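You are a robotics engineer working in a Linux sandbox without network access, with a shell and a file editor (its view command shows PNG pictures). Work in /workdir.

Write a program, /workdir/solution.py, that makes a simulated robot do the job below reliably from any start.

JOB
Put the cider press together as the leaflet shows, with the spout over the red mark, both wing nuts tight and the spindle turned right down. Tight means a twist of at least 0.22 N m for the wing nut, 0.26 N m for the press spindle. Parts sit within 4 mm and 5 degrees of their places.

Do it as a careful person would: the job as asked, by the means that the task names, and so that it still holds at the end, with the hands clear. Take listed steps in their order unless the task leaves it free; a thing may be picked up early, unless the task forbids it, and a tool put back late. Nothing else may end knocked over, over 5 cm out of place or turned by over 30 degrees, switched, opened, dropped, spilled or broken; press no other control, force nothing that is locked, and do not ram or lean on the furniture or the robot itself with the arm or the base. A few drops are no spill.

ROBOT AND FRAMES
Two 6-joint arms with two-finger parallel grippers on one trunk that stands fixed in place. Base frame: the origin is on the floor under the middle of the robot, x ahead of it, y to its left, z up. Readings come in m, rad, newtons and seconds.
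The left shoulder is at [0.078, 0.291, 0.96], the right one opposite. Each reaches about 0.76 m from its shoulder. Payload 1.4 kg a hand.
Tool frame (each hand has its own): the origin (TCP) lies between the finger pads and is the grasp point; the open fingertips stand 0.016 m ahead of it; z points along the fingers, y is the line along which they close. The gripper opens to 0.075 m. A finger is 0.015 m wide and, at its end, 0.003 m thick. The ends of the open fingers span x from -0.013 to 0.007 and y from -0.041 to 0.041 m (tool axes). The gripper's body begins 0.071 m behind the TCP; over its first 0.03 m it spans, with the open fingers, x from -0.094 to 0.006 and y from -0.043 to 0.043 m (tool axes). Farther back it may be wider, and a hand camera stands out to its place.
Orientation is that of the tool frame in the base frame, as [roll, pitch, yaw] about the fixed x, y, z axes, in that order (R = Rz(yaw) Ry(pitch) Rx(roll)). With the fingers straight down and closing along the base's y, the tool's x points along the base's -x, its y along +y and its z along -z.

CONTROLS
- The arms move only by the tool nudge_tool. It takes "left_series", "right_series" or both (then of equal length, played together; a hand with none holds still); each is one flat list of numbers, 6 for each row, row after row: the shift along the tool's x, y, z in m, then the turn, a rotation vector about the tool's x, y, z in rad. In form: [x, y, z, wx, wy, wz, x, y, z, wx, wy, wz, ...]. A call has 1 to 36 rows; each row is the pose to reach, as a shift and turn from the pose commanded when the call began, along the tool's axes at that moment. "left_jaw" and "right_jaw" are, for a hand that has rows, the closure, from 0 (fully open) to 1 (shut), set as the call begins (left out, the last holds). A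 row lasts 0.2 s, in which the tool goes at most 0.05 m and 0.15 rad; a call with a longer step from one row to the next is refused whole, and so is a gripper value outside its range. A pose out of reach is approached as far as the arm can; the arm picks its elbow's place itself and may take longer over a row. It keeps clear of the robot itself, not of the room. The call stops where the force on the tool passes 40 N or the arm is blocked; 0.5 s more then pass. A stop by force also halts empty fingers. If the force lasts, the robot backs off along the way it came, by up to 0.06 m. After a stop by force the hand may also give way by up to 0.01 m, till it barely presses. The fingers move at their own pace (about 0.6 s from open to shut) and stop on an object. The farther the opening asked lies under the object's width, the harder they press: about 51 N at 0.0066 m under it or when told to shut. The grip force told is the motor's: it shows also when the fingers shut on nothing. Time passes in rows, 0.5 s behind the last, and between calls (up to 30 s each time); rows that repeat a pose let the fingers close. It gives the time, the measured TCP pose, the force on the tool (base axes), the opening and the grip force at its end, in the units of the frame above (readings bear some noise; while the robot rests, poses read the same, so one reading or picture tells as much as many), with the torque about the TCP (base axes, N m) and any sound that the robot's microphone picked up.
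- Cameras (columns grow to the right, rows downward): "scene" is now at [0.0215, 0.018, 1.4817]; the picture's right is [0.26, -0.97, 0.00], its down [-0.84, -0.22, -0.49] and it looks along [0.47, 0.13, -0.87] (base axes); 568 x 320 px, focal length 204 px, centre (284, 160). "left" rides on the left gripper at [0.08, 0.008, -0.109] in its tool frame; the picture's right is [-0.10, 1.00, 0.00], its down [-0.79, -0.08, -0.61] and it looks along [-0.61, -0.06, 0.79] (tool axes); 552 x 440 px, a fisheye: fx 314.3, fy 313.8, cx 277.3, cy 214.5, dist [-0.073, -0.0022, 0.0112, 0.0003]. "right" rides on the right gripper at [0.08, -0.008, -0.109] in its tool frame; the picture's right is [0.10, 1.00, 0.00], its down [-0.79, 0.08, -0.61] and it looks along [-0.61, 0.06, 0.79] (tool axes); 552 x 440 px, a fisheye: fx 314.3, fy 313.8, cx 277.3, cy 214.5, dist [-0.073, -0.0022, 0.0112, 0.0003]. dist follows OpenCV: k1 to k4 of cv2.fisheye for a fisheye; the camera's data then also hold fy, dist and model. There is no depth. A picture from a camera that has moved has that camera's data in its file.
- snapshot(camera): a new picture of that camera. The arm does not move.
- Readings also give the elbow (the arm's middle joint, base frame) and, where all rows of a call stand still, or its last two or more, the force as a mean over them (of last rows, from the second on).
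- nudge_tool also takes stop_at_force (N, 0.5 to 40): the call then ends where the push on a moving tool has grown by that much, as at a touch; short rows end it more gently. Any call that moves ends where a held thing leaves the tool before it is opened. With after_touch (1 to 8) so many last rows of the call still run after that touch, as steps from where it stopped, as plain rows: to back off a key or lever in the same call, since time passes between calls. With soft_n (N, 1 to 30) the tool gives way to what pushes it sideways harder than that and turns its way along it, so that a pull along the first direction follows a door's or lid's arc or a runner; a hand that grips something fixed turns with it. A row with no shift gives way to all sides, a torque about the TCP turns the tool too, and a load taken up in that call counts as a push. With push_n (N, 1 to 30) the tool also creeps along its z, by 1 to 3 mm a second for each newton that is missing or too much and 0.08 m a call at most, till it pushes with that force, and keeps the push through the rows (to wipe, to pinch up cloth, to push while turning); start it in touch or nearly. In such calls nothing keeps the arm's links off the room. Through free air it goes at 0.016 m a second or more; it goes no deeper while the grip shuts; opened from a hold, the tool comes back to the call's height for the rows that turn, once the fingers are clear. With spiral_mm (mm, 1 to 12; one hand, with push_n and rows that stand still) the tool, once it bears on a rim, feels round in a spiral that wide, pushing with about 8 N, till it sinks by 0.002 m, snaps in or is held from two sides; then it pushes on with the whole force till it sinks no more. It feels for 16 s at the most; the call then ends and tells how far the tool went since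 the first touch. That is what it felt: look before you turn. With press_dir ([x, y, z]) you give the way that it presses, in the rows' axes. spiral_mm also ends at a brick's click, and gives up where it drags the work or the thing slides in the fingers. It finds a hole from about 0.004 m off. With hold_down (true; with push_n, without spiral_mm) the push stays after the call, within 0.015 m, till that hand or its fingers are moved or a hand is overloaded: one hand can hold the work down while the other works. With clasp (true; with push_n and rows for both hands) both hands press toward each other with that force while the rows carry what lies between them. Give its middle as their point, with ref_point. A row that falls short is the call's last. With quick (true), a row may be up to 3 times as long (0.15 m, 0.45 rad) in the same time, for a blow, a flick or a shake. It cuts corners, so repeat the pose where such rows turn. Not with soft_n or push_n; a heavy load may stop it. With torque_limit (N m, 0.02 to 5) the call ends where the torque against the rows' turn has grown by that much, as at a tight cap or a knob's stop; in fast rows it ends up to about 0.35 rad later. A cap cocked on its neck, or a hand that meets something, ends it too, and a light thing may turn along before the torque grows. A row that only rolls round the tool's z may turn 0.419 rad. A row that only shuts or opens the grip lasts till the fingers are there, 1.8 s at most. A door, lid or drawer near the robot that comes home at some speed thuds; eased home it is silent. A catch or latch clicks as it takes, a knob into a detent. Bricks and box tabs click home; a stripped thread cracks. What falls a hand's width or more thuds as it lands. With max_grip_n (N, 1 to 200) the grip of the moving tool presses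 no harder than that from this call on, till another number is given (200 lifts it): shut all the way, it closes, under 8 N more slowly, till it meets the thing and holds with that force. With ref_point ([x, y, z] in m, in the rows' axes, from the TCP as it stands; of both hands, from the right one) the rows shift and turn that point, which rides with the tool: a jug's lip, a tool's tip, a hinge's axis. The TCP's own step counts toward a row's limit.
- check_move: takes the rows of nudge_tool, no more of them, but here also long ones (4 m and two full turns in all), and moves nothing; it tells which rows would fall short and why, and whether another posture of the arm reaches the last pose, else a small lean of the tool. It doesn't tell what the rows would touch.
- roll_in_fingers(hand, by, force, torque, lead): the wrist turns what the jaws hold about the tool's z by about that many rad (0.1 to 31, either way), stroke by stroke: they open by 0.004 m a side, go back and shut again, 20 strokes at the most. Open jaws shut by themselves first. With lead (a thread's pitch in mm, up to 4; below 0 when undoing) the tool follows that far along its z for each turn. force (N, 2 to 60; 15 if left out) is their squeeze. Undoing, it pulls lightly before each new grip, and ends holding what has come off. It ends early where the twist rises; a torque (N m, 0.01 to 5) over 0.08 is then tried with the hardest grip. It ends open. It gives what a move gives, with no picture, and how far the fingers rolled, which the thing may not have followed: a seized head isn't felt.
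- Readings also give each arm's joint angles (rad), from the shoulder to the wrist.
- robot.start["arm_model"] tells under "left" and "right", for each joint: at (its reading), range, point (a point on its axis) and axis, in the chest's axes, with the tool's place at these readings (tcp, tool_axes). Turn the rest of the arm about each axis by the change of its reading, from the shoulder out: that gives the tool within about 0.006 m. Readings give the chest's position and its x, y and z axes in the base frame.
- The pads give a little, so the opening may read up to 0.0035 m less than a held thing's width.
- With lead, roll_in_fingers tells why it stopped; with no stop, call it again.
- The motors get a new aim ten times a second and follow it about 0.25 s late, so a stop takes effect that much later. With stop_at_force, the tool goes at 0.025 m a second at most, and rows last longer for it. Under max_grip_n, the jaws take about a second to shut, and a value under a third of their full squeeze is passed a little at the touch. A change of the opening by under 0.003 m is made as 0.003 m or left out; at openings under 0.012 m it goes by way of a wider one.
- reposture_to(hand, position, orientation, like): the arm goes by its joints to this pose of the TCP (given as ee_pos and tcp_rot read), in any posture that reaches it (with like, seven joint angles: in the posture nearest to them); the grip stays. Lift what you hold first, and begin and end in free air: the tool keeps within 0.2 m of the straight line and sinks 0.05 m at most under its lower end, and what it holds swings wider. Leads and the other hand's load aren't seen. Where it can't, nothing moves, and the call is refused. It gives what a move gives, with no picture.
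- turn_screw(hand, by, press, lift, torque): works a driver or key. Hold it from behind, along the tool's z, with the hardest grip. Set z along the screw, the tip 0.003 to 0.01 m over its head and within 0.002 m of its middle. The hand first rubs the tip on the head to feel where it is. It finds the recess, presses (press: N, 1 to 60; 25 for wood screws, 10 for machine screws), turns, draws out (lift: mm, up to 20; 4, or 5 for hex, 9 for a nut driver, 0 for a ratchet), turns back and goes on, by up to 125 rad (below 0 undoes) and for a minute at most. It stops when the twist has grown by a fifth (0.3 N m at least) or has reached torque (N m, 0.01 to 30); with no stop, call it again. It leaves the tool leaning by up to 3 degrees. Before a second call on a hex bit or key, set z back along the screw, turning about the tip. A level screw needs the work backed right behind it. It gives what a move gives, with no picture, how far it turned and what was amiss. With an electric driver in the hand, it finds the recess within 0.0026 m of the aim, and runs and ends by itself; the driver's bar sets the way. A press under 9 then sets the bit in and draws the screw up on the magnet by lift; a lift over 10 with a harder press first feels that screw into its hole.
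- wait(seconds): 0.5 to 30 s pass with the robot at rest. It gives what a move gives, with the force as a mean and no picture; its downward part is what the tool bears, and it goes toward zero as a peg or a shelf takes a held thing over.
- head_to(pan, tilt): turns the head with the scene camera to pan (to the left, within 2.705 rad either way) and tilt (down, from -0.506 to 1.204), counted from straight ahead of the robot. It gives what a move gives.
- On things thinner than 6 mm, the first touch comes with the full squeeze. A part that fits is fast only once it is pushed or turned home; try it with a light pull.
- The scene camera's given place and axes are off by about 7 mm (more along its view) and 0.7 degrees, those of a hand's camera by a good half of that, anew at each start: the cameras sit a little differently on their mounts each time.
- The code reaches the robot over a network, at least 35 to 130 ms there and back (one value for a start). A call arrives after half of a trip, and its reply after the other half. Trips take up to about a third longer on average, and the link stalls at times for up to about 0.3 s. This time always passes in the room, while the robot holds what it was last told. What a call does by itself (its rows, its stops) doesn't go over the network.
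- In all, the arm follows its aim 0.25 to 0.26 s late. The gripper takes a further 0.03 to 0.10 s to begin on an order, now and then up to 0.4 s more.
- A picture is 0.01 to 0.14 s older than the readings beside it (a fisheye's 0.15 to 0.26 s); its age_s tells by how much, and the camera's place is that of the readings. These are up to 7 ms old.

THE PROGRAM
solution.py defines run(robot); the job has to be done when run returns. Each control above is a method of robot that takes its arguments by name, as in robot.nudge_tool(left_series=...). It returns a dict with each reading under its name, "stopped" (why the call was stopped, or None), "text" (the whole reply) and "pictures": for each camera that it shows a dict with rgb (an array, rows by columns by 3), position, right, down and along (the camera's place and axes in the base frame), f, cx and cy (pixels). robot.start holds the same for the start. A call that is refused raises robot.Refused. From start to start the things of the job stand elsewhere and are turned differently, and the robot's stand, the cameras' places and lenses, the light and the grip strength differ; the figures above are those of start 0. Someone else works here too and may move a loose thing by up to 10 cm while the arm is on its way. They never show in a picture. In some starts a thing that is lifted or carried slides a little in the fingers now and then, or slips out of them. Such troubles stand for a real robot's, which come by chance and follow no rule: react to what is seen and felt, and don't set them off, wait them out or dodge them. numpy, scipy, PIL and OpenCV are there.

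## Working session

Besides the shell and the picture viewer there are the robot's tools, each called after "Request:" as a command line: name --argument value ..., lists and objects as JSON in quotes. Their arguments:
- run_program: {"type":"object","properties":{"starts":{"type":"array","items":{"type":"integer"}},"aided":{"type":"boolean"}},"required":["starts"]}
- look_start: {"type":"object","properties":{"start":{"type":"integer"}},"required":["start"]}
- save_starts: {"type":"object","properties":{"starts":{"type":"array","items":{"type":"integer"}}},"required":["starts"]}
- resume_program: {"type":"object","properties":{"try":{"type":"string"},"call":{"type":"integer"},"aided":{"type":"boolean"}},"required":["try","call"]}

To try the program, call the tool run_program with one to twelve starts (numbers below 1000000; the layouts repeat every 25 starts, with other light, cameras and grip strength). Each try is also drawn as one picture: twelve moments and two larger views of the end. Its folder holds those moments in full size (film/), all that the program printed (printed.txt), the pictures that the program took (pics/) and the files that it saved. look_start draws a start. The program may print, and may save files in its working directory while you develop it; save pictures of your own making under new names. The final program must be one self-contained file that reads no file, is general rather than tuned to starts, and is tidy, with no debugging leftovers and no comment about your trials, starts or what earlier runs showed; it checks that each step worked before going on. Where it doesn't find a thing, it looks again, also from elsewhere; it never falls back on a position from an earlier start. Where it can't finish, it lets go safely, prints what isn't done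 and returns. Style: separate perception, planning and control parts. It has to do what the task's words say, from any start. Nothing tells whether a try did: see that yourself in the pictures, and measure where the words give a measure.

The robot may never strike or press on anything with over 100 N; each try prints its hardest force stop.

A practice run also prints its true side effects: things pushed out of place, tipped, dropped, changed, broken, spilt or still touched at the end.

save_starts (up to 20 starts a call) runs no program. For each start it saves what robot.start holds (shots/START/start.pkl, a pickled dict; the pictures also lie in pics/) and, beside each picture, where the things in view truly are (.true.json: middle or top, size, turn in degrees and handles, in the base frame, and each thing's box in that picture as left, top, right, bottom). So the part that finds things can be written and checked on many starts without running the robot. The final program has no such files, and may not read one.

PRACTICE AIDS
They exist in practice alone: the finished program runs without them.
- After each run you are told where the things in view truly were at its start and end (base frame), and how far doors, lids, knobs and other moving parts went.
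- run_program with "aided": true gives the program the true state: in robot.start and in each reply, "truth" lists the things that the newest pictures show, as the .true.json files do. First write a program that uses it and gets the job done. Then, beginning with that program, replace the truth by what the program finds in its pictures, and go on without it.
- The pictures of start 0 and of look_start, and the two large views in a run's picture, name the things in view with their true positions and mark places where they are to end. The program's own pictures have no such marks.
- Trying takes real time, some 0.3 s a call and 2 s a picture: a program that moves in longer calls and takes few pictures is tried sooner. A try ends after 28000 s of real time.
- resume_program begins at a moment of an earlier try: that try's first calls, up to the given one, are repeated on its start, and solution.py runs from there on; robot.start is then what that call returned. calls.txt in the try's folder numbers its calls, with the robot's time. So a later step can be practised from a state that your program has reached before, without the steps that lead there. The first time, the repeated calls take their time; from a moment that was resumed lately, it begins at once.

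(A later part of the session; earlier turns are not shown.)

```bash
cd /workdir && wc -l src/*.py dev/*.py && cat src/00_geometry.py src/10_models.py
```

```text
   214 src/00_geometry.py
   288 src/10_models.py
   325 src/20_perception.py
   200 src/30_planning.py
   106 src/40_control.py
   100 src/50_job.py
    14 dev/a1.py
    13 dev/a2.py
    55 dev/b1.py
    51 dev/b2.py
    41 dev/ba.py
    13 dev/c1.py
    54 dev/c2.py
    14 dev/cam0.py
    10 dev/ex1.py
    36 dev/ex2.py
    32 dev/ex3.py
    46 dev/ex4.py
    30 dev/ex5.py
    51 dev/ex_base.py
    26 dev/f1.py
    16 dev/f2.py
    43 dev/f3.py
   206 dev/geo.py
    68 dev/hooks.py
    71 dev/kin.py
     8 dev/l1.py
    20 dev/l2.py
    36 dev/lib.py
    10 dev/p1.py
    11 dev/p2.py
    85 dev/parts.py
    22 dev/s1.py
    38 dev/s2.py
    20 dev/t1.py
    41 dev/track.py
    15 dev/truth.py
     5 dev/v1.py
     3 dev/v2.py
    12 dev/v3.py
  2449 total
import functools
import itertools
from collections import namedtuple

import cv2
import numpy as np
from scipy.sparse.csgraph import dijkstra
from scipy.spatial import ConvexHull
from scipy.spatial.transform import Rotation

TABLE = 0.74
EX, EY, EZ = np.eye(3)
DEG = np.pi / 180


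class Trouble(Exception):
    """A step didn't work out."""


# ======================================================================== geometry
# Poses are 4 x 4 matrices; all helpers also take stacks of them.

def pose(R=np.eye(3), p=(0, 0, 0)):
    R, p = np.asarray(R), np.asarray(p)
    T = np.zeros(np.broadcast_shapes(R.shape[:-2], p.shape[:-1]) + (4, 4))
    T[..., :3, :3], T[..., :3, 3], T[..., 3, 3] = R, p, 1
    return T


def shift(x=0.0, y=0.0, z=0.0):
    return pose(p=np.stack(np.broadcast_arrays(x, y, z), -1))


def rotation(vector):
    vector = np.array(vector, float)
    return Rotation.from_rotvec(vector.reshape(-1, 3)).as_matrix().reshape(vector.shape + (3,))


def turn(axis, angle):
    return pose(rotation(np.multiply.outer(angle, axis)))


def upright(x, y, z, yaw):
    return shift(x, y, z) @ turn(EZ, yaw)


def inv(T):
    R = np.swapaxes(T[..., :3, :3], -1, -2)
    return pose(R, -(R @ T[..., :3, 3:])[..., 0])


def from_twist(v):
    v = np.asarray(v, float)
    return pose(rotation(v[..., 3:]), v[..., :3])


def to_twist(T):
    w = Rotation.from_matrix(T[..., :3, :3].reshape(-1, 3, 3)).as_rotvec()
    return np.concatenate([T[..., :3, 3], w.reshape(T.shape[:-2] + (3,))], -1)


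def adjoint(T):
    R = T[:3, :3]
    return np.block([[R, np.cross(T[:3, 3], R.T).T], [np.zeros((3, 3)), R]])


def apply(T, X):
    moved = np.asarray(X) @ np.swapaxes(T[..., :3, :3], -1, -2)
    return moved + (T[:3, 3] if T.ndim == 2 else T[..., None, :3, 3])


def norm(v):
    return np.sqrt((np.asarray(v) ** 2).sum(-1))


def unit(v):
    return v / (norm(v)[..., None] + 1e-12)


def wrap(angle, period=2 * np.pi):
    return (angle + period / 2) % period - period / 2


def yaw_of(T):
    return np.arctan2(T[..., 1, 0], T[..., 0, 0])


def tilt_of(T):
    return np.arccos(np.clip(T[..., 2, 2], -1, 1))


def between(A, B, share):
    """Poses on the straight way from A to B."""
    return A @ from_twist(np.multiply.outer(share, to_twist(inv(A) @ B)))


def gap(A, B):
    """The distance and the angle between two poses."""
    twist = to_twist(inv(A) @ B)
    return norm(twist[..., :3]), norm(twist[..., 3:])


def matrix_root(covariance):
    values, vectors = np.linalg.eigh(covariance)
    return vectors * np.sqrt(np.maximum(values, 0))


class Shape:
    """A rigid model: edges to match in pictures, and solids that hide things and stand in the way."""

    def __init__(self, spacing):
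        self.spacing = spacing
        self.samples = np.zeros((0, 4, 3))      # point, tangent and the normals of the two faces
        self.hulls, self.cylinders = [], []

    def _add(self, *columns):
        self.samples = np.vstack([self.samples, np.stack(np.broadcast_arrays(*columns), 1)])

    def _steps(self, length):
        count = max(2, int(round(length / self.spacing)))
        return (np.arange(count) + 0.5) / count

    def line(self, a, b, n1, n2=None):
        a, b = np.asarray(a, float), np.asarray(b, float)
        self._add(a + self._steps(norm(b - a))[:, None] * (b - a), unit(b - a), n1, n1 if n2 is None else n2)

    def circle(self, radius, z, up=1, out=0, at=np.eye(4), span=(0, 2 * np.pi)):
        """An edge between a face that looks up (1) or down (-1) and one that looks out (1) or in (-1); 0 for none."""
        a = span[0] + self._steps(max(radius * (span[1] - span[0]), 10 * self.spacing)) * (span[1] - span[0])
        radial = np.stack([np.cos(a), np.sin(a), 0 * a], 1)
        n1, n2 = (up * EZ if up else out * radial), (out * radial if out else up * EZ)
        R = at[:3, :3].T
        self._add(apply(at, radius * radial + z * EZ), np.cross(EZ, radial) @ R, n1 @ R, n2 @ R)

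    def hull(self, points, edges=True):
        hull = ConvexHull(points)
        self.hulls.append(np.unique(hull.equations.round(7), axis=0))
        normals = hull.equations[:, :3]
        for i, neighbours in enumerate(hull.neighbors if edges else []):
            for corner, j in enumerate(neighbours):
                if j > i and normals[i] @ normals[j] < 0.95:
                    self.line(*hull.points[np.delete(hull.simplices[i], corner)], normals[i], normals[j])

    def prism(self, polygon, z0, z1, at=np.eye(4), edges=True):
        self.hull(apply(at, [(x, y, z) for x, y in polygon for z in (z0, z1)]), edges)

    def box(self, length, width, z0, z1, at=np.eye(4), edges=True):
        self.prism([(i * length / 2, j * width / 2) for i in (-1, 1) for j in (-1, 1)], z0, z1, at, edges)

    def cylinder(self, radius, z0, z1, at=np.eye(4), bore=0.0, ends=(True, True), outline=True):
        self.cylinders.append((at, inv(at), radius, z0, z1, bore, outline))
        for z, up, shown in zip((z0, z1), (-1, 1), ends):
            if shown:
                self.circle(radius, z, up, 1, at)
            if shown and bore:
                self.circle(bore, z, up, 0, at)

    def edges(self, eye):
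        """Points and tangents of the edges that face the eye."""
        X, tangent, n1, n2 = self.samples.transpose(1, 0, 2)
        view = unit(eye - X)
        facing = np.maximum((view * n1).sum(1), (view * n2).sum(1)) > 0.05
        points, tangents = [X[facing]], [tangent[facing]]
        for at, back, radius, z0, z1, _, outline in self.cylinders:
            e = apply(back, eye)
            if outline and norm(e[:2]) > 1.2 * radius:
                z = z0 + self._steps(z1 - z0) * (z1 - z0)
                for a in np.arctan2(e[1], e[0]) + np.array([-1, 1]) * np.arccos(radius / norm(e[:2])):
                    points.append(apply(at, radius * np.array([np.cos(a), np.sin(a), 0]) + z[:, None] * EZ))
                    tangents.append(np.tile(at[:3, 2], (len(z), 1)))
        return np.vstack(points), np.vstack(tangents)

    def hides(self, eye, X, grow=-0.0003):
        """Which of the points lie behind or inside a solid, with the solids grown by that much."""
        hidden = np.zeros(len(X), bool)
        with np.errstate(divide="ignore", invalid="ignore"):
            for planes in self.hulls:
                rate = (X - eye) @ planes[:, :3].T
                t = (grow - planes[:, :3] @ eye - planes[:, 3]) / rate
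                enter, leave = np.where(rate < 0, t, 0).max(1), np.where(rate >= 0, t, 1).min(1)
                hidden |= (enter < leave) & (enter < 1)
            for at, back, radius, z0, z1, bore, _ in self.cylinders:
                e, d = apply(back, eye), (X - eye) @ at[:3, :3]
                a, b, c = (d[:, :2] ** 2).sum(1), d[:, :2] @ e[:2], e[:2] @ e[:2]
                ta, tb = (z0 - grow - e[2]) / d[:, 2], (z1 + grow - e[2]) / d[:, 2]
                root = np.sqrt(b * b - a * (c - (radius + grow) ** 2))
                enter = np.maximum(np.maximum(np.minimum(ta, tb), (-b - root) / a), 0)
                leave = np.minimum(np.minimum(np.maximum(ta, tb), (-b + root) / a), 1)
                hit = enter < leave
                if bore:
                    hit &= np.maximum(*(a * t * t + 2 * b * t + c for t in (enter, leave))) > (bore - grow) ** 2
                hidden |= hit
        return hidden

    def distance(self, X):
        """How far the points are from the solids, at the least; negative inside."""
        least = np.full(len(X), np.inf)
        for planes in self.hulls:
            least = np.minimum(least, (planes[:, :3] @ X.T + planes[:, 3:]).max(0))
        for _, back, radius, z0, z1, bore, _ in self.cylinders:
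            P = apply(back, X)
            side, end = np.maximum(r - radius, bore - r if bore else -1), np.maximum(P[:, 2] - z1, z0 - P[:, 2])
            least = np.minimum(least, np.where((side > 0) & (end > 0), np.hypot(side, end), np.maximum(side, end)))
        return least

    def finish(self):
        """Notes the model's extent."""
        points = self.samples[:, 0]
        self.middle = (points.min(0) + points.max(0)) / 2
        self.radius = norm(points - self.middle).max() + 0.002
        sparse = points[np.unique((points / (self.radius / 8)).round(), axis=0, return_index=True)[1]]
        self.bulk = np.vstack([sparse, self.middle + (sparse[::3] - self.middle) * [0.5, 0.5, 1]])
        return self


# ======================================================================== models
# Each part has its origin in the middle of its underside, with z up.

BASE_TOP, ROD_X, SHOULDER, ROD_TOP = 0.025, 0.102, 0.182, 0.208
PAN_FLOOR, PAN_RIM, PAN_TOP = 0.004, 0.0763, 0.024
BASKET_RIM, PULP, BASKET_TOP = 0.051, 0.070, 0.090
RIB_Y, BOARD_TOP = 0.020, 0.032
RECESS, BLOCK_TOP, PAD_TOP, BEAM_TOP = 0.018, 0.022, 0.022, 0.018
HUB_FOOT, BAR_Z, SPINDLE_TOP = 0.058, 0.071, 0.082


def frame_shape():
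    """The rods stand on the x axis; the red mark is at the -y edge."""
    S = Shape(0.004)
    S.box(0.25, 0.1756, 0, BASE_TOP)
    S.spacing = 0.002
    for s in (-1, 1):
        at = shift(s * ROD_X)
        S.prism([(0.0122 * np.cos(a), 0.0122 * np.sin(a)) for a in np.arange(6) * np.pi / 3], BASE_TOP, 0.030, at)
        S.cylinder(0.0068, 0.030, SHOULDER, at, ends=(False, True))
        S.cylinder(0.004, SHOULDER, ROD_TOP - 0.0014, at, ends=(False, True))
        for t in (-1, 1):
            S.cylinder(0.0042, BASE_TOP, BASE_TOP + 0.0045, shift(s * 0.0592, t * 0.0592), ends=(False, True))
        S.line((s * 0.016, -0.0878, BASE_TOP), (s * 0.016, -0.0726, BASE_TOP), EZ)
    S.line((-0.016, -0.0726, BASE_TOP), (0.016, -0.0726, BASE_TOP), EZ)
    return S


def pan_shape():
    """The spout points along -y."""
    S = Shape(0.005)
    S.cylinder(0.0778, 0, PAN_TOP, bore=0.0747)
    S.cylinder(0.0747, 0, PAN_FLOOR, ends=(False, False), outline=False)
    S.circle(0.0747, PAN_FLOOR, 0, -1)
    S.spacing = 0.0015
    for a in np.pi / 4 + np.arange(4) * np.pi / 2:
        S.box(0.0072, 0.008, PAN_FLOOR, 0.0112, turn(EZ, a) @ shift(0.0614))
    S.cylinder(0.0063, 0.078, 0.110, shift(z=0.0085) @ turn(EX, np.pi / 2), ends=(False, True))
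    return S


def basket_shape():
    S = Shape(0.004)
    S.cylinder(0.0545, 0, BASKET_TOP - 0.0004, bore=0.0473)
    S.cylinder(0.0473, 0, PULP, ends=(False, False), outline=False)
    S.circle(0.0473, PULP, 0, -1)
    for z0, z1 in ((0.0127, 0.0217), (0.059, 0.068)):
        S.cylinder(0.0561, z0, z1, bore=0.0545)
    return S


def board_shape():
    """The origin is the middle of the whole round; the board lies on the +y side of it."""
    S = Shape(0.002)
    radius, gap, top = 0.0452, 0.0012, 0.0137
    a0 = np.arcsin(gap / radius)
    x = radius * np.cos(a0)
    S.prism([(radius * np.cos(a), radius * np.sin(a)) for a in np.linspace(a0, np.pi - a0, 13)], 0, top, edges=False)
    for z, s in ((0, -1), (top, 1)):
        S.circle(radius, z, s, 1, span=(a0, np.pi - a0))
        S.line((-x, gap, z), (x, gap, z), s * EZ, -EY)
        S.line((s * x, gap, 0), (s * x, gap, top), s * EX, -EY)
    S.box(0.0557, 0.0116, top, BOARD_TOP - 0.0003, shift(0, RIB_Y))
    return S


def block_shape():
    S = Shape(0.002)
    S.box(0.0438, 0.0718, 0, BLOCK_TOP - 0.0003)
    S.circle(0.0163, BLOCK_TOP - 0.0003)
    return S


def pad_shape():
    S = Shape(0.0015)
    S.cylinder(0.0148, 0, 0.0197)
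    S.circle(0.0129, PAD_TOP)
    return S


def beam_shape():
    S = Shape(0.004)
    S.box(0.24, 0.0317, 0, BEAM_TOP - 0.0003)
    S.spacing = 0.0015
    for x, radius in ((-ROD_X, 0.0045), (ROD_X, 0.0045), (0, 0.0117), (0, 0.0072)):
        S.circle(radius, BEAM_TOP - 0.0003, at=shift(x))
    return S


def nut_shape():
    """The wings lie along x."""
    S = Shape(0.001)
    S.cylinder(0.0089, 0, 0.0098)
    S.circle(0.0041, 0.0098)
    wing = [(0.0062, 0.002), (0.0089, 0.002), (0.0199, 0.0112), (0.0199, 0.0198), (0.012, 0.0198), (0.0062, 0.0098)]
    for s in (-1, 1):
        S.prism([(s * x, z) for x, z in wing], -0.0025, 0.0025, turn(EX, np.pi / 2))
    return S


def spindle_shape():
    """The origin is the tip; the bar lies along x."""
    S = Shape(0.0015)
    S.cylinder(0.0067, 0.001, HUB_FOOT, ends=(True, False))
    S.spacing = 0.001
    S.cylinder(0.0128, HUB_FOOT, SPINDLE_TOP - 0.0018)
    S.circle(0.0108, SPINDLE_TOP)
    S.spacing = 0.0015
    for s in (-1, 1):
        S.cylinder(0.0045, 0.013, 0.038, shift(z=BAR_Z) @ turn(EY, s * np.pi / 2), ends=(False, True))
    return S


def rest_shape():
    S = Shape(0.003)
    S.box(0.09, 0.06, 0, 0.0338)
    S.circle(0.0074, 0.0338)
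    return S


def leaflet_shape():
    """The origin is the middle of the sheet's foot; the sheet leans back along +y."""
    S = Shape(0.008)
    corners = np.array([(-0.21, 0, 0.002), (0.21, 0, 0.002), (0.21, 0.154, 0.265), (-0.21, 0.154, 0.265)])
    for a, b in zip(corners, np.roll(corners, 1, 0)):
        S.line(a, b, unit(np.array([0, -0.265, 0.154])))
    S.hull(np.vstack([corners, [(-0.21, 0.193, 0), (0.21, 0.193, 0)]]), edges=False)
    return S


SHAPES = {kind: make().finish() for kind, make in dict(
    frame=frame_shape, pan=pan_shape, basket=basket_shape, board=board_shape, block=block_shape, pad=pad_shape,
    beam=beam_shape, nut=nut_shape, spindle=spindle_shape, rest=rest_shape, leaflet=leaflet_shape).items()}



def round_pinches(count, radius, z, width):
    axes = [np.array([np.cos(a), np.sin(a), 0]) for a in np.arange(count) * (2 if radius else 1) * np.pi / count]
    return [(radius * axis + z * EZ, axis, width, 0) for axis in axes]


# Where a part can be pinched: the point, the line along which the fingers close, the width, and a penalty.
PINCHES = dict(
    pan=round_pinches(24, PAN_RIM, 0.016, 0.003),
    basket=round_pinches(20, BASKET_RIM, 0.082, 0.007),
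    board=[((x, RIB_Y, 0.024), EY, 0.012, 15 * abs(x)) for x in (-0.018, -0.009, 0, 0.009, 0.018)]
    + [((0, RIB_Y, 0.026), EX, 0.056, 0.5)],
    block=[((0, y, 0.012), EX, 0.044, 15 * abs(y)) for y in (-0.02, -0.01, 0, 0.01, 0.02)],
    pad=round_pinches(12, 0, 0.013, 0.03),
    beam=[((x, 0, 0.009), EY, 0.032, 20 * abs(x)) for x in np.arange(-4, 5) * 0.015],
    nut=[((0, 0, 0.0055), EY, 0.018, 0), ((0, 0, 0.015), EX, 0.04, 0.2)],
    spindle=[((0, 0, SPINDLE_TOP - 0.009), EY, 0.026, 0)] + [((0, 0, z), EX, 0.014, 0.6 - 8 * z) for z in (0.03, 0.036, 0.042, 0.048)],
    rest=[((x, 0, 0.024), EY, 0.06, 10 * abs(x)) for x in (-0.02, 0, 0.02)])

OPEN = 0.075


def finger_outline(side, eye):
    """The open fingers as the hand's camera sees them."""
    S = Shape(0.0015)
    inner = [(-0.0314, 0, -0.018), (-0.0139, 0, 0.008), (-0.0052, 0, 0.016), (0.0053, 0, 0.016), (0.0053, 0.0027, 0.016)]
    for finger, thickness in ((-1, (0.0066, 0.0128, 0.0215, 0.0252)), (1, (0.007, 0.0133, 0.022, 0.0268))):
        outer = [(0.0032, y, z) for y, z in zip(thickness, (0, -0.02, -0.04, -0.052))]
        points = (np.array(inner + outer) + OPEN / 2 * EY) * [1, finger if side == "right" else -finger, 1]
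            S.line(a, b, unit(eye - a))
    return S.finish()


def gripper_shape(opening):
    S = Shape(0.01)
    waist = [(-0.02, 0, 0), (0.0055, 0, 0), (0.004, 0.007, 0), (-0.02, 0.005, 0)]
    tip = [(x, y, 0.016) for x in (-0.0052, 0.0053) for y in (0, 0.003)] + [(-0.0139, 0, 0.008)]
    root = [(-0.07, 0, -0.065), (0.006, 0, -0.065), (0.004, 0.023, -0.04), (0.004, 0.029, -0.065), (-0.07, 0.027, -0.065)]
    for s, points in itertools.product((-1, 1), (waist + tip, waist + root)):
        S.hull((np.array(points) + opening / 2 * EY) * [1, s, 1], edges=False)
    S.box(0.1, 0.13, -0.2, -0.055, shift(-0.044), edges=False)
    return S


def hand_balls():
    """Balls that fill the shut hand: x, y, z in the tool's axes, radius, and the share of the opening that adds to y."""
    finger = [(0.0138, 0.0022, (-0.004, 0.003)), (0.007, 0.003, (-0.011, -0.004, 0.003)),
              (-0.003, 0.004, (-0.018, -0.008, 0.002)), (-0.014, 0.006, (-0.024, -0.012, 0)),
              (-0.028, 0.009, (-0.032, -0.017, -0.003)), (-0.044, 0.012, (-0.04, -0.023, -0.006)),
              (-0.061, 0.014, (-0.056, -0.032, -0.008))]
    balls = [(x, s * r, z, r, s / 2) for z, r, xs in finger for x in xs for s in (-1, 1)]
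    balls += [(x, y, -0.087, 0.023, 0) for x in (-0.074, -0.044, -0.014) for y in (-0.028, 0, 0.028)]
    balls += [(-0.044, 0, -0.12, 0.04, 0), (-0.044, 0, -0.166, 0.045, 0), (0.088, 0, -0.118, 0.026, 0)]
    return np.array(balls + [(x, 0, -0.135, 0.016, 0) for x in (0.005, 0.03, 0.055)])


def platform_shape():
    S = Shape(0.05)
    S.box(0.4, 1.0, TABLE, 0.9, shift(-0.038))
    S.cylinder(0.05, 0.9, 1.5, shift(-0.03))
    return S.finish()


HAND_BALLS, PLATFORM = hand_balls(), platform_shape()


class Kinematics:
    """One arm: the ideal chain of its readings, and the true one, whose faults are learnt from pictures."""

    LOW = np.array([-2.583, -1.536, 0.035, -1.536, 0.035, -2.059])
    HIGH = np.array([3.019, 2.059, 3.054, 1.536, 3.107, 2.059])
    MASSES = ((1, 1.47, (0, 0, 0.13)), (2, 0.98, (-0.05, 0, 0.12)), (3, 0.47, (0, 0, 0.055)),
              (4, 0.4, (0, 0, 0)), (5, 0.6, (0.01, 0, 0.07)))
    # joint offsets, joint sag per N m, place of the base, place of the tool, and the slack in the joints
    FAULT_SPREAD = np.r_[0.015, 0.02, 0.025, 0.035, 0.035, 0.045, 0, 0.002, 0.003, 0.01, 0.015, 0.01,
                         [0.004] * 3, 0.012, 0.02, 0.005, [0.0012] * 3, [0.005] * 3,
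                         0.001, 0.0008, 0.001, 0.002, 0.002, 0.003]
    SLACK = slice(24, 30)

    def __init__(self, side):
        self.sign = 1 if side == "left" else -1
        self.base = np.array([0.06, 0.3 * self.sign, 0.96])
        self.axes = np.array([-self.sign * EZ, EY, EY, EY, -self.sign * EX, -self.sign * EZ])
        self.faults = np.zeros(len(self.FAULT_SPREAD))

    def chain(self, q):
        """The six links' frames and the tool's."""
        angles = np.asarray(q) - [0, 0, 0, 0, np.pi / 2, 0]
        steps = (self.base, (0.02, 0, 0), (0, 0, 0.264), (-0.06, 0, 0.245), (0, 0, 0.0739), (0, 0, 0))
        frames = [np.eye(4)]
        for i, step in enumerate(steps):
            frames.append(frames[-1] @ pose(rotation(angles[..., i, None] * self.axes[i]), step))
        return frames[1:] + [frames[-1] @ shift(0.044, 0, 0.1663)]

    def gravity(self, q):
        frames = self.chain(q)
        weights = [(k, -9.81 * mass * EZ, (frames[k] @ np.r_[centre, 1])[..., :3]) for k, mass, centre in self.MASSES]
        return np.stack([(frames[j][..., :3, :3] @ self.axes[j] * sum(
            np.cross(centre - frames[j][..., :3, 3], force) for k, force, centre in weights if k >= j)).sum(-1)
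            for j in range(6)], -1)

    def true_chain(self, q, faults=None):
        f = self.faults if faults is None else faults
        stand = pose(p=self.base) @ from_twist(f[..., 12:18]) @ pose(p=-self.base)
        frames = self.chain(q + f[..., :6] + f[..., 6:12] * self.gravity(q) + f[..., self.SLACK])
        return [stand @ F for F in frames[:-1]] + [stand @ frames[-1] @ from_twist(f[..., 18:24])]

    def balls(self, q, opening):
        """Centres and radii of balls that fill the hand, the wrist and the forearm, and the tool's pose."""
        frames = self.true_chain(q)
        hand = HAND_BALLS[:, :3] + np.multiply.outer(np.multiply.outer(opening, HAND_BALLS[:, 4]), EY)
        wrist = [(0, 0, 0.02), (0, -0.045 * self.sign, 0), (0.04, 0, 0.07)]
        forearm = [(-0.06, 0, z) for z in (0.02, 0.08, 0.14, 0.2)]
        centres = [apply(frames[6], hand), apply(frames[3], wrist), apply(frames[2], forearm)]
        return np.concatenate(centres, -2), np.r_[HAND_BALLS[:, 3], [0.045] * 7], frames[6]

    def ideal_joints(self, T):
        """Joint angles for ideal tool poses, and how far they are from the limits (negative: out of reach)."""
        x, z = T[..., :3, 0], T[..., :3, 2]
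        wrist = T[..., :3, 3] - 0.044 * x - 0.1663 * z - self.base
        bearing = np.arctan2(wrist[..., 1], wrist[..., 0])
        out = np.stack([np.cos(bearing), np.sin(bearing), 0 * bearing], -1)
        pitch = wrap(np.arctan2((z * out).sum(-1), z[..., 2]) - 2.6) + 2.6
        ahead = out * np.cos(pitch)[..., None] - EZ * np.sin(pitch)[..., None]
        u = norm(wrist[..., :2]) - 0.02 - 0.0739 * np.sin(pitch)
        w = wrist[..., 2] - 0.0739 * np.cos(pitch)
        upper, fore = 0.264, np.hypot(0.245, 0.06)
        stretch = (u * u + w * w - upper ** 2 - fore ** 2) / (2 * upper * fore)
        bend = np.arccos(np.clip(stretch, -1, 1))
        shoulder = np.arctan2(u, w) - np.arctan2(fore * np.sin(bend), upper + fore * np.cos(bend))
        elbow = bend + np.arctan2(0.06, 0.245)
        q = np.stack([-self.sign * bearing, shoulder, elbow, pitch - shoulder - elbow,
                      np.arccos(np.clip(-self.sign * (z * np.cross(EZ, out)).sum(-1), -1, 1)),
                      -self.sign * np.arctan2((np.cross(ahead, x) * z).sum(-1), (ahead * x).sum(-1))], -1)
        return q, np.minimum(np.minimum(q - self.LOW, self.HIGH - q).min(-1), 3 * (0.99 - stretch))

    def overhead(self, x, y, z, yaw=None):
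        """The tool at that point, as nearly fingers down as the arm gets it there, its camera looking along yaw."""
        bearing = np.arctan2(y - self.base[1], x - self.base[0])
        roll = 0 if yaw is None else yaw - bearing
        T = upright(x, y, z, bearing) @ turn(EY, -np.arange(90) * DEG) @ turn(EZ, roll) @ turn(EY, np.pi)
        return T[np.argmax(self.joints(T, 1)[1] > 0.1)]

    def joints(self, T, rounds=3):
        """Joint readings at which the tool truly has these poses, and their distance from the limits."""
        aim = T
        for _ in range(rounds):
            q, _ = self.ideal_joints(aim)
            aim = T @ inv(self.true_chain(q)[-1]) @ self.chain(q)[-1]
        return self.ideal_joints(aim)
```

```bash
cd /workdir && cat src/20_perception.py
```

```text
# ======================================================================== perception

class Picture:
    """A camera's picture, with the strength of its edges in each direction."""

    def __init__(self, data):
        self.rgb = np.ascontiguousarray(data["rgb"])
        self.focal = np.array([data["f"], data.get("fy", data["f"])], float)
        self.centre = np.array([data["cx"], data["cy"]], float)
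        self.dist = np.asarray(data["dist"], float) if data.get("model") == "fisheye" else None
        axes = np.array([data["right"], data["down"], data["along"]], float).T
        self.given = pose(Rotation.from_matrix(axes).as_matrix(), data["position"])
        image = cv2.GaussianBlur(self.rgb.astype(np.float32), (0, 0), 0.6)
        level = cv2.GaussianBlur(image.mean(2), (0, 0), 6) + 25
        gx, gy = (cv2.Scharr(image, cv2.CV_32F, *d) / (32 * level[..., None]) for d in ((1, 0), (0, 1)))
        self.sharp = np.dstack([(gx * gx).mean(2), (gx * gy).mean(2), (gy * gy).mean(2)])
        self.soft = 2 * cv2.GaussianBlur(self.sharp, (0, 0), 1.5)
        self.usable = np.zeros(level.shape, bool)
        self.usable[3:-3, 3:-3] = True
        if self.dist is not None:
            v, u = np.indices(level.shape)
            self.usable &= np.hypot(u - self.centre[0], v - self.centre[1]) < 0.93 * self.focal[0]

    def project(self, X):
        """Pixels of points given in the camera's axes."""
        if self.dist is None:
            return X[..., :2] / np.maximum(X[..., 2:], 1e-3) * self.focal + self.centre
        r = np.hypot(X[..., 0], X[..., 1]) + 1e-9
        angle = np.minimum(np.arctan2(r, X[..., 2]), 1.6)
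        a2, k = angle * angle, self.dist
        scale = angle * (1 + a2 * (k[0] + a2 * (k[1] + a2 * (k[2] + a2 * k[3])))) / r
        return X[..., :2] * scale[..., None] * self.focal + self.centre

    def rays(self, pixels):
        xy = (np.asarray(pixels, float) - self.centre) / self.focal
        if self.dist is not None:
            xy = cv2.fisheye.undistortPoints(xy.reshape(-1, 1, 2), np.eye(3), self.dist).reshape(xy.shape)
        return unit(np.concatenate([xy, np.ones_like(xy[..., :1])], -1))

    def leave_out(self, shape, eye_pose, grow):
        """Bars the pixels that a shape covers; eye_pose is the camera's pose in the shape's axes."""
        height, width = self.usable.shape
        v, u = np.mgrid[0:height:2, 0:width:2] + 0.5
        far = apply(eye_pose, self.rays(np.stack([u, v], -1).reshape(-1, 2)))
        covered = shape.hides(eye_pose[:3, 3], far, grow).reshape(u.shape)
        self.usable &= ~covered.repeat(2, 0).repeat(2, 1)[:height, :width]

    def shows(self, pixels):
        u, v = np.rint(pixels[..., 0]).astype(int), np.rint(pixels[..., 1]).astype(int)
        return self.usable[np.clip(v, 0, self.usable.shape[0] - 1), np.clip(u, 0, self.usable.shape[1] - 1)]

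    def strength(self, pixels, normal, soft=False):
        """Contrast across the given directions, less that along them."""
        J = cv2.remap(self.soft if soft else self.sharp, pixels.astype(np.float32), None, cv2.INTER_LINEAR)
        nx, ny = normal[..., 0].astype(np.float32), normal[..., 1].astype(np.float32)
        across = np.maximum(J[..., 0] * nx * nx + 2 * J[..., 1] * nx * ny + J[..., 2] * ny * ny, 0)
        return np.maximum(np.sqrt(across) - 0.7 * np.sqrt(np.maximum(J[..., 0] + J[..., 2] - across, 0)), 0)

    def normals(self, X, tangent):
        pixels = self.project(X)
        along = unit(self.project(X + 1e-4 * tangent) - pixels)
        return pixels, np.stack([-along[..., 1], along[..., 0]], -1)


class Outline:
    """The edges of a shape that a picture should show when the shape has about the pose M in the camera's axes."""

    def __init__(self, picture, shape, M, others=()):
        self.picture, self.shape = picture, shape
        eye = inv(M)[:3, 3]
        X, tangent = shape.edges(eye)
        seen = picture.shows(picture.project(apply(M, X)))
        X, tangent = X[seen], tangent[seen]
        seen = ~shape.hides(eye, X)
        for other, N in others:
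            a, b = apply(M, shape.middle), apply(N, other.middle)
            if norm(unit(a) - unit(b)) < 1.2 * (shape.radius / norm(a) + other.radius / norm(b)):
                seen &= ~other.hides(inv(N)[:3, 3], apply(inv(N) @ M, X), -0.0002)
        self.X, self.tangent = X[seen], tangent[seen]

    def __len__(self):
        return len(self.X)

    def match(self, M, reach):
        """For each sample: its pixel and normal, the offset of the likeliest edge within reach, and its weight."""
        pixels, normal = self.picture.normals(apply(M, self.X), self.tangent @ M[:3, :3].T)
        steps = np.arange(-reach - 0.5, reach + 0.51, 0.5)
        profile = self.picture.strength(pixels[:, None] + steps[:, None] * normal[:, None], normal[:, None])
        inner = profile[:, 1:-1]
        clear = ((inner > profile[:, :-2]) & (inner >= profile[:, 2:])) * inner ** 2 / (inner ** 2 + 0.02 ** 2)
        k = (clear * inner ** 0.25 * np.exp(-0.5 * (steps[1:-1] / (0.6 * reach)) ** 2)).argmax(1)
        i = np.arange(len(k))
        a, b, c = profile[i, k], profile[i, k + 1], profile[i, k + 2]
        offset = steps[k + 1] + 0.25 * (a - c) / np.minimum(a - 2 * b + c, -1e-9)
        return pixels, normal, np.where(clear[i, k] > 0, offset, 0), clear[i, k]

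    def support(self, M):
        """The share of the outline that lies on edges of the picture."""
        if len(self) < 8:
            return 0.0
        _, _, offset, weight = self.match(M, 1.5)
        return float((weight * np.exp(-0.5 * (offset / 0.7) ** 2)).mean())

    def normal_equations(self, M, reach):
        """Information matrix and vector for a twist of the shape in its own axes."""
        pixels, normal, offset, weight = self.match(M, reach)
        nudged = self.picture.project(apply(M, self.X[None] + 1e-5 * np.eye(3)[:, None]))
        slope = ((nudged - pixels) * normal).sum(-1).T / 1e-5
        J = np.hstack([slope, np.cross(self.X, slope)])
        weight = weight / (1 + (offset / (0.4 * reach)) ** 2) ** 2 / 1.2 ** 2
        H, g = J.T @ (J * weight[:, None]), J.T @ (weight * offset)
        view = apply(M, self.shape.middle) @ M[:3, :3]
        bias = np.diag([(0.0006 * norm(view)) ** 2] * 3 + [(0.0008 * norm(view) / self.shape.radius) ** 2] * 3)
        bias[:3, :3] += np.outer(view, view) * (0.0008 * norm(view) / self.shape.radius) ** 2
        about = adjoint(pose(p=self.shape.middle))
        damping = np.linalg.inv(np.eye(6) + H @ about @ bias @ about.T)
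        return damping @ H, damping @ g

    def refine(self, M, covariance, reaches=(4, 3, 2, 1.5)):
        """The pose near M that fits the picture best, moving only as the covariance allows."""
        root, moved = matrix_root(covariance), np.zeros(6)
        for reach in reaches if len(self) >= 8 else ():
            H, g = self.normal_equations(M @ from_twist(root @ moved), reach)
            moved += np.linalg.solve(np.eye(6) + root.T @ H @ root, root.T @ g - moved)
        return M @ from_twist(root @ moved)


def search_twists(picture, X, tangent, M, covariance, keep=4, draws=3000):
    """Tries random twists of edge samples that have the pose M; returns the few that meet the most edges."""
    thin = max(1, len(X) // 120)
    X, tangent = X[::thin], tangent[::thin]
    _, normal = picture.normals(apply(M, X), tangent @ M[:3, :3].T)
    rng, root = np.random.default_rng(0), matrix_root(covariance)

    def score(draws, soft):
        pixels = picture.project(apply(M @ from_twist(draws @ root.T), X))
        strength = picture.strength(pixels, normal[None], soft) * picture.shows(pixels)
        return (strength / (strength + 0.03)).mean(1) - 0.003 * (draws ** 2).sum(1)

    tried = 1.2 * rng.standard_normal((draws, 6)) * np.minimum(np.arange(draws) / 100, 1)[:, None]
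    best = tried[np.argsort(-score(tried, True))[:3 * keep]]
    for scale, soft in ((0.25, True), (0.1, False)):
        near = best[:, None] + scale * rng.standard_normal((80, 6)) * (np.arange(80) > 0)[:, None]
        scores = score(near.reshape(-1, 6), soft).reshape(len(best), -1)
        best = near[np.arange(len(best)), scores.argmax(1)][np.argsort(-scores.max(1))]
    return best[:keep] @ root.T


def pixel_spread(picture, X, M, covariance):
    """How far, in pixels, the points may lie from where they are expected."""
    X = X[::max(1, len(X) // 20)]
    moved = picture.project(apply(M @ from_twist(matrix_root(covariance).T), X)) - picture.project(apply(M, X))
    return float(np.sqrt((moved ** 2).sum((0, 2)).mean()))


def find_mount(side, nominal, pictures):
    """Where the hand's camera truly sits on the gripper, from pictures of the open fingers."""
    M = inv(nominal)
    shape = finger_outline(side, nominal[:3, 3])
    outlines = [Outline(picture, shape, M) for picture in pictures]
    view = nominal[:3, 2]
    loose = np.diag([0.003 ** 2] * 3 + [0.0] * 3)
    loose[:3, :3] += 0.005 ** 2 * np.outer(view, view)
    fits = []
    for outline in outlines:
        for twist in search_twists(outline.picture, outline.X, outline.tangent, M, loose, keep=3):
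            fits.append(outline.refine(M @ from_twist(twist), loose))
    M = max(fits, key=lambda fit: sum(outline.support(fit) for outline in outlines))
    for reach in (2, 1.5, 1.5):
        H, g = map(sum, zip(*(outline.normal_equations(M, reach) for outline in outlines)))
        M = M @ pose(p=np.linalg.solve(H[:3, :3] + np.eye(3), g[:3]))
    return inv(M)


class Body:
    """A thing on the table or in a hand. While a hand holds it, its pose is given in that tool's axes."""

    def __init__(self, kind, block):
        self.kind, self.shape, self.block = kind, SHAPES[kind], block
        self.pose, self.hand = None, None
        self.support = None         # how well the last picture bore the pose out; None if it didn't show the thing
        self.fitted = False         # whether it is part of the press by now


def resting(lateral, yaw, height=0.0001, tilt=0.001):
    """The spread of the pose of a thing that stands on something."""
    return np.array([lateral, lateral, height, tilt, tilt, yaw])


class World:
    """One Kalman filter over the faults of the arms and of the head camera, and the poses of all things."""

    KINDS = ("frame", "leaflet", "pan", "basket", "beam", "rest", "board", "board", "block", "spindle", "pad", "nut", "nut")
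    AGREES = 0.33

    def __init__(self):
        self.arms = {side: Kinematics(side) for side in ("left", "right")}
        self.mounts, self.joints, self.openings = {}, {}, {}
        self.head_fault = np.eye(4)
        n = len(Kinematics.FAULT_SPREAD)
        self.blocks = {"left": slice(0, n), "right": slice(n, 2 * n), "scene": slice(2 * n, 2 * n + 6)}
        self.bodies = [Body(kind, slice(2 * n + 6 * i, 2 * n + 6 * i + 6)) for i, kind in enumerate(self.KINDS, 1)]
        self.covariance = np.diag(np.r_[Kinematics.FAULT_SPREAD, Kinematics.FAULT_SPREAD, 0.005, 0.005, 0.01,
                                        [0.01] * 3, np.zeros(6 * len(self.bodies))] ** 2)

    def all(self, kind):
        return [body for body in self.bodies if body.kind == kind]

    def __getitem__(self, kind):
        return self.all(kind)[0]

    def known(self):
        return [body for body in self.bodies if body.pose is not None]

    def tool(self, side):
        return self.arms[side].true_chain(self.joints[side])[-1]

    def load(self, side):
        return next((body for body in self.bodies if body.hand == side), None)

    def place_of(self, body):
        return self.tool(body.hand) @ body.pose if body.hand else body.pose

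    def put(self, body, T, spread, hand=None):
        """Forgets what was known of the body's pose, and starts again from this one."""
        body.pose, body.hand = T, hand
        self.covariance[body.block] = self.covariance[:, body.block] = 0
        self.loosen(body, spread)

    def loosen(self, body, spread, about=(0, 0, 0)):
        A = adjoint(pose(p=about))
        self.covariance[body.block, body.block] += A @ np.diag(np.square(spread)) @ A.T

    def arm_moved(self, side, q, opening):
        """Takes new readings. Joints that have turned may have taken up their slack the other way."""
        if side in self.joints:
            kept = np.exp(-np.abs(q - self.joints[side]) / 0.15)
            slack = np.arange(len(self.covariance))[self.blocks[side]][Kinematics.SLACK]
            self.arms[side].faults[Kinematics.SLACK] *= kept
            self.covariance[slack] *= kept[:, None]
            self.covariance[:, slack] *= kept
            self.covariance[slack, slack] += (1 - kept ** 2) * Kinematics.FAULT_SPREAD[Kinematics.SLACK] ** 2
        self.joints[side], self.openings[side] = q, opening

    def camera(self, name, picture):
        """The camera's pose, and how its twist depends on the filter's state."""
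        slope = np.zeros((6, len(self.covariance)))
        if name == "scene":
            slope[:, self.blocks[name]] = np.eye(6)
            return picture.given @ self.head_fault, slope
        arm = self.arms[name]
        trials = arm.faults + 1e-6 * np.eye(len(arm.faults) + 1, len(arm.faults), -1)
        poses = arm.true_chain(self.joints[name], trials)[-1] @ self.mounts[name]
        slope[:, self.blocks[name]] = to_twist(inv(poses[0]) @ poses[1:]).T / 1e-6
        return poses[0], slope

    def expected(self, name, picture):
        """For each known body: its pose in the camera's axes, and how its twist depends on the filter's state."""
        C, camera_slope = self.camera(name, picture)
        result = {}
        for body in self.known():
            M = inv(self.mounts[name]) @ body.pose if body.hand == name else inv(C) @ self.place_of(body)
            slope = -adjoint(inv(M)) @ camera_slope * (body.hand != name)
            slope[:, body.block] += np.eye(6)
            result[body] = M, slope
        return result

    def _correct(self, step):
        for side, arm in self.arms.items():
            arm.faults = arm.faults + step[self.blocks[side]]
        self.head_fault = self.head_fault @ from_twist(step[self.blocks["scene"]])
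        for body in self.known():
            body.pose = body.pose @ from_twist(step[body.block])

    def _outline(self, picture, body, M, expected):
        others = [(other.shape, N) for other, (N, _) in expected.items() if other is not body]
        return Outline(picture, body.shape, M, others)

    def _best_fit(self, picture, body, expected):
        """The body's best pose in the picture within what the filter allows, with its outline and support."""
        M, slope = expected[body]
        covariance = slope @ self.covariance @ slope.T
        outline = self._outline(picture, body, M, expected)
        if len(outline) < 20:
            return M, outline, None
        spread = pixel_spread(picture, outline.X, M, covariance)
        twists = [np.zeros(6)]
        if spread > 1.2:
            draws = int(np.clip(150 * spread ** 2, 500, 12000))
            twists += list(search_twists(picture, outline.X, outline.tangent, M, covariance, draws=draws))
        fits = [outline.refine(M @ from_twist(twist), covariance, (3, 2, 1.5)) for twist in twists]
        M = max(fits, key=outline.support)
        if spread > 3:
            outline = self._outline(picture, body, M, expected)
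        M = outline.refine(M, covariance, (2, 1.5, 1.5))
        return M, outline, outline.support(M)

    def observe(self, name, picture, only=None):
        """Fits the known things to a picture one by one, best known and largest first, and learns from each fit."""
        expected = self.expected(name, picture)

        def rank(body):
            M, slope = expected[body]
            own = np.sqrt(np.trace(self.covariance[body.block, body.block][:3, :3]))
            return (own + 0.003) * norm(apply(M, body.shape.middle)) / body.shape.radius

        for body in sorted(expected, key=rank):
            body.support = None
            M, slope = expected[body]
            distance = norm(apply(M, body.shape.middle))
            if (only and body not in only) or body.hand not in (None, name) or body.shape.radius < 0.03 * distance:
                continue
            fit, outline, body.support = self._best_fit(picture, body, expected)
            if body.support is None or body.support < self.AGREES:
                continue
            H, g = outline.normal_equations(fit, 1.5)
            spread = self.covariance @ slope.T
            gain = spread @ np.linalg.inv(np.eye(6) + H @ slope @ spread)
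            self._correct(gain @ (g + H @ to_twist(inv(M) @ fit)))
            self.covariance -= gain @ H @ spread.T
            self.covariance = (self.covariance + self.covariance.T) / 2
            expected = self.expected(name, picture)
        picture.pose = self.camera(name, picture)[0]
```

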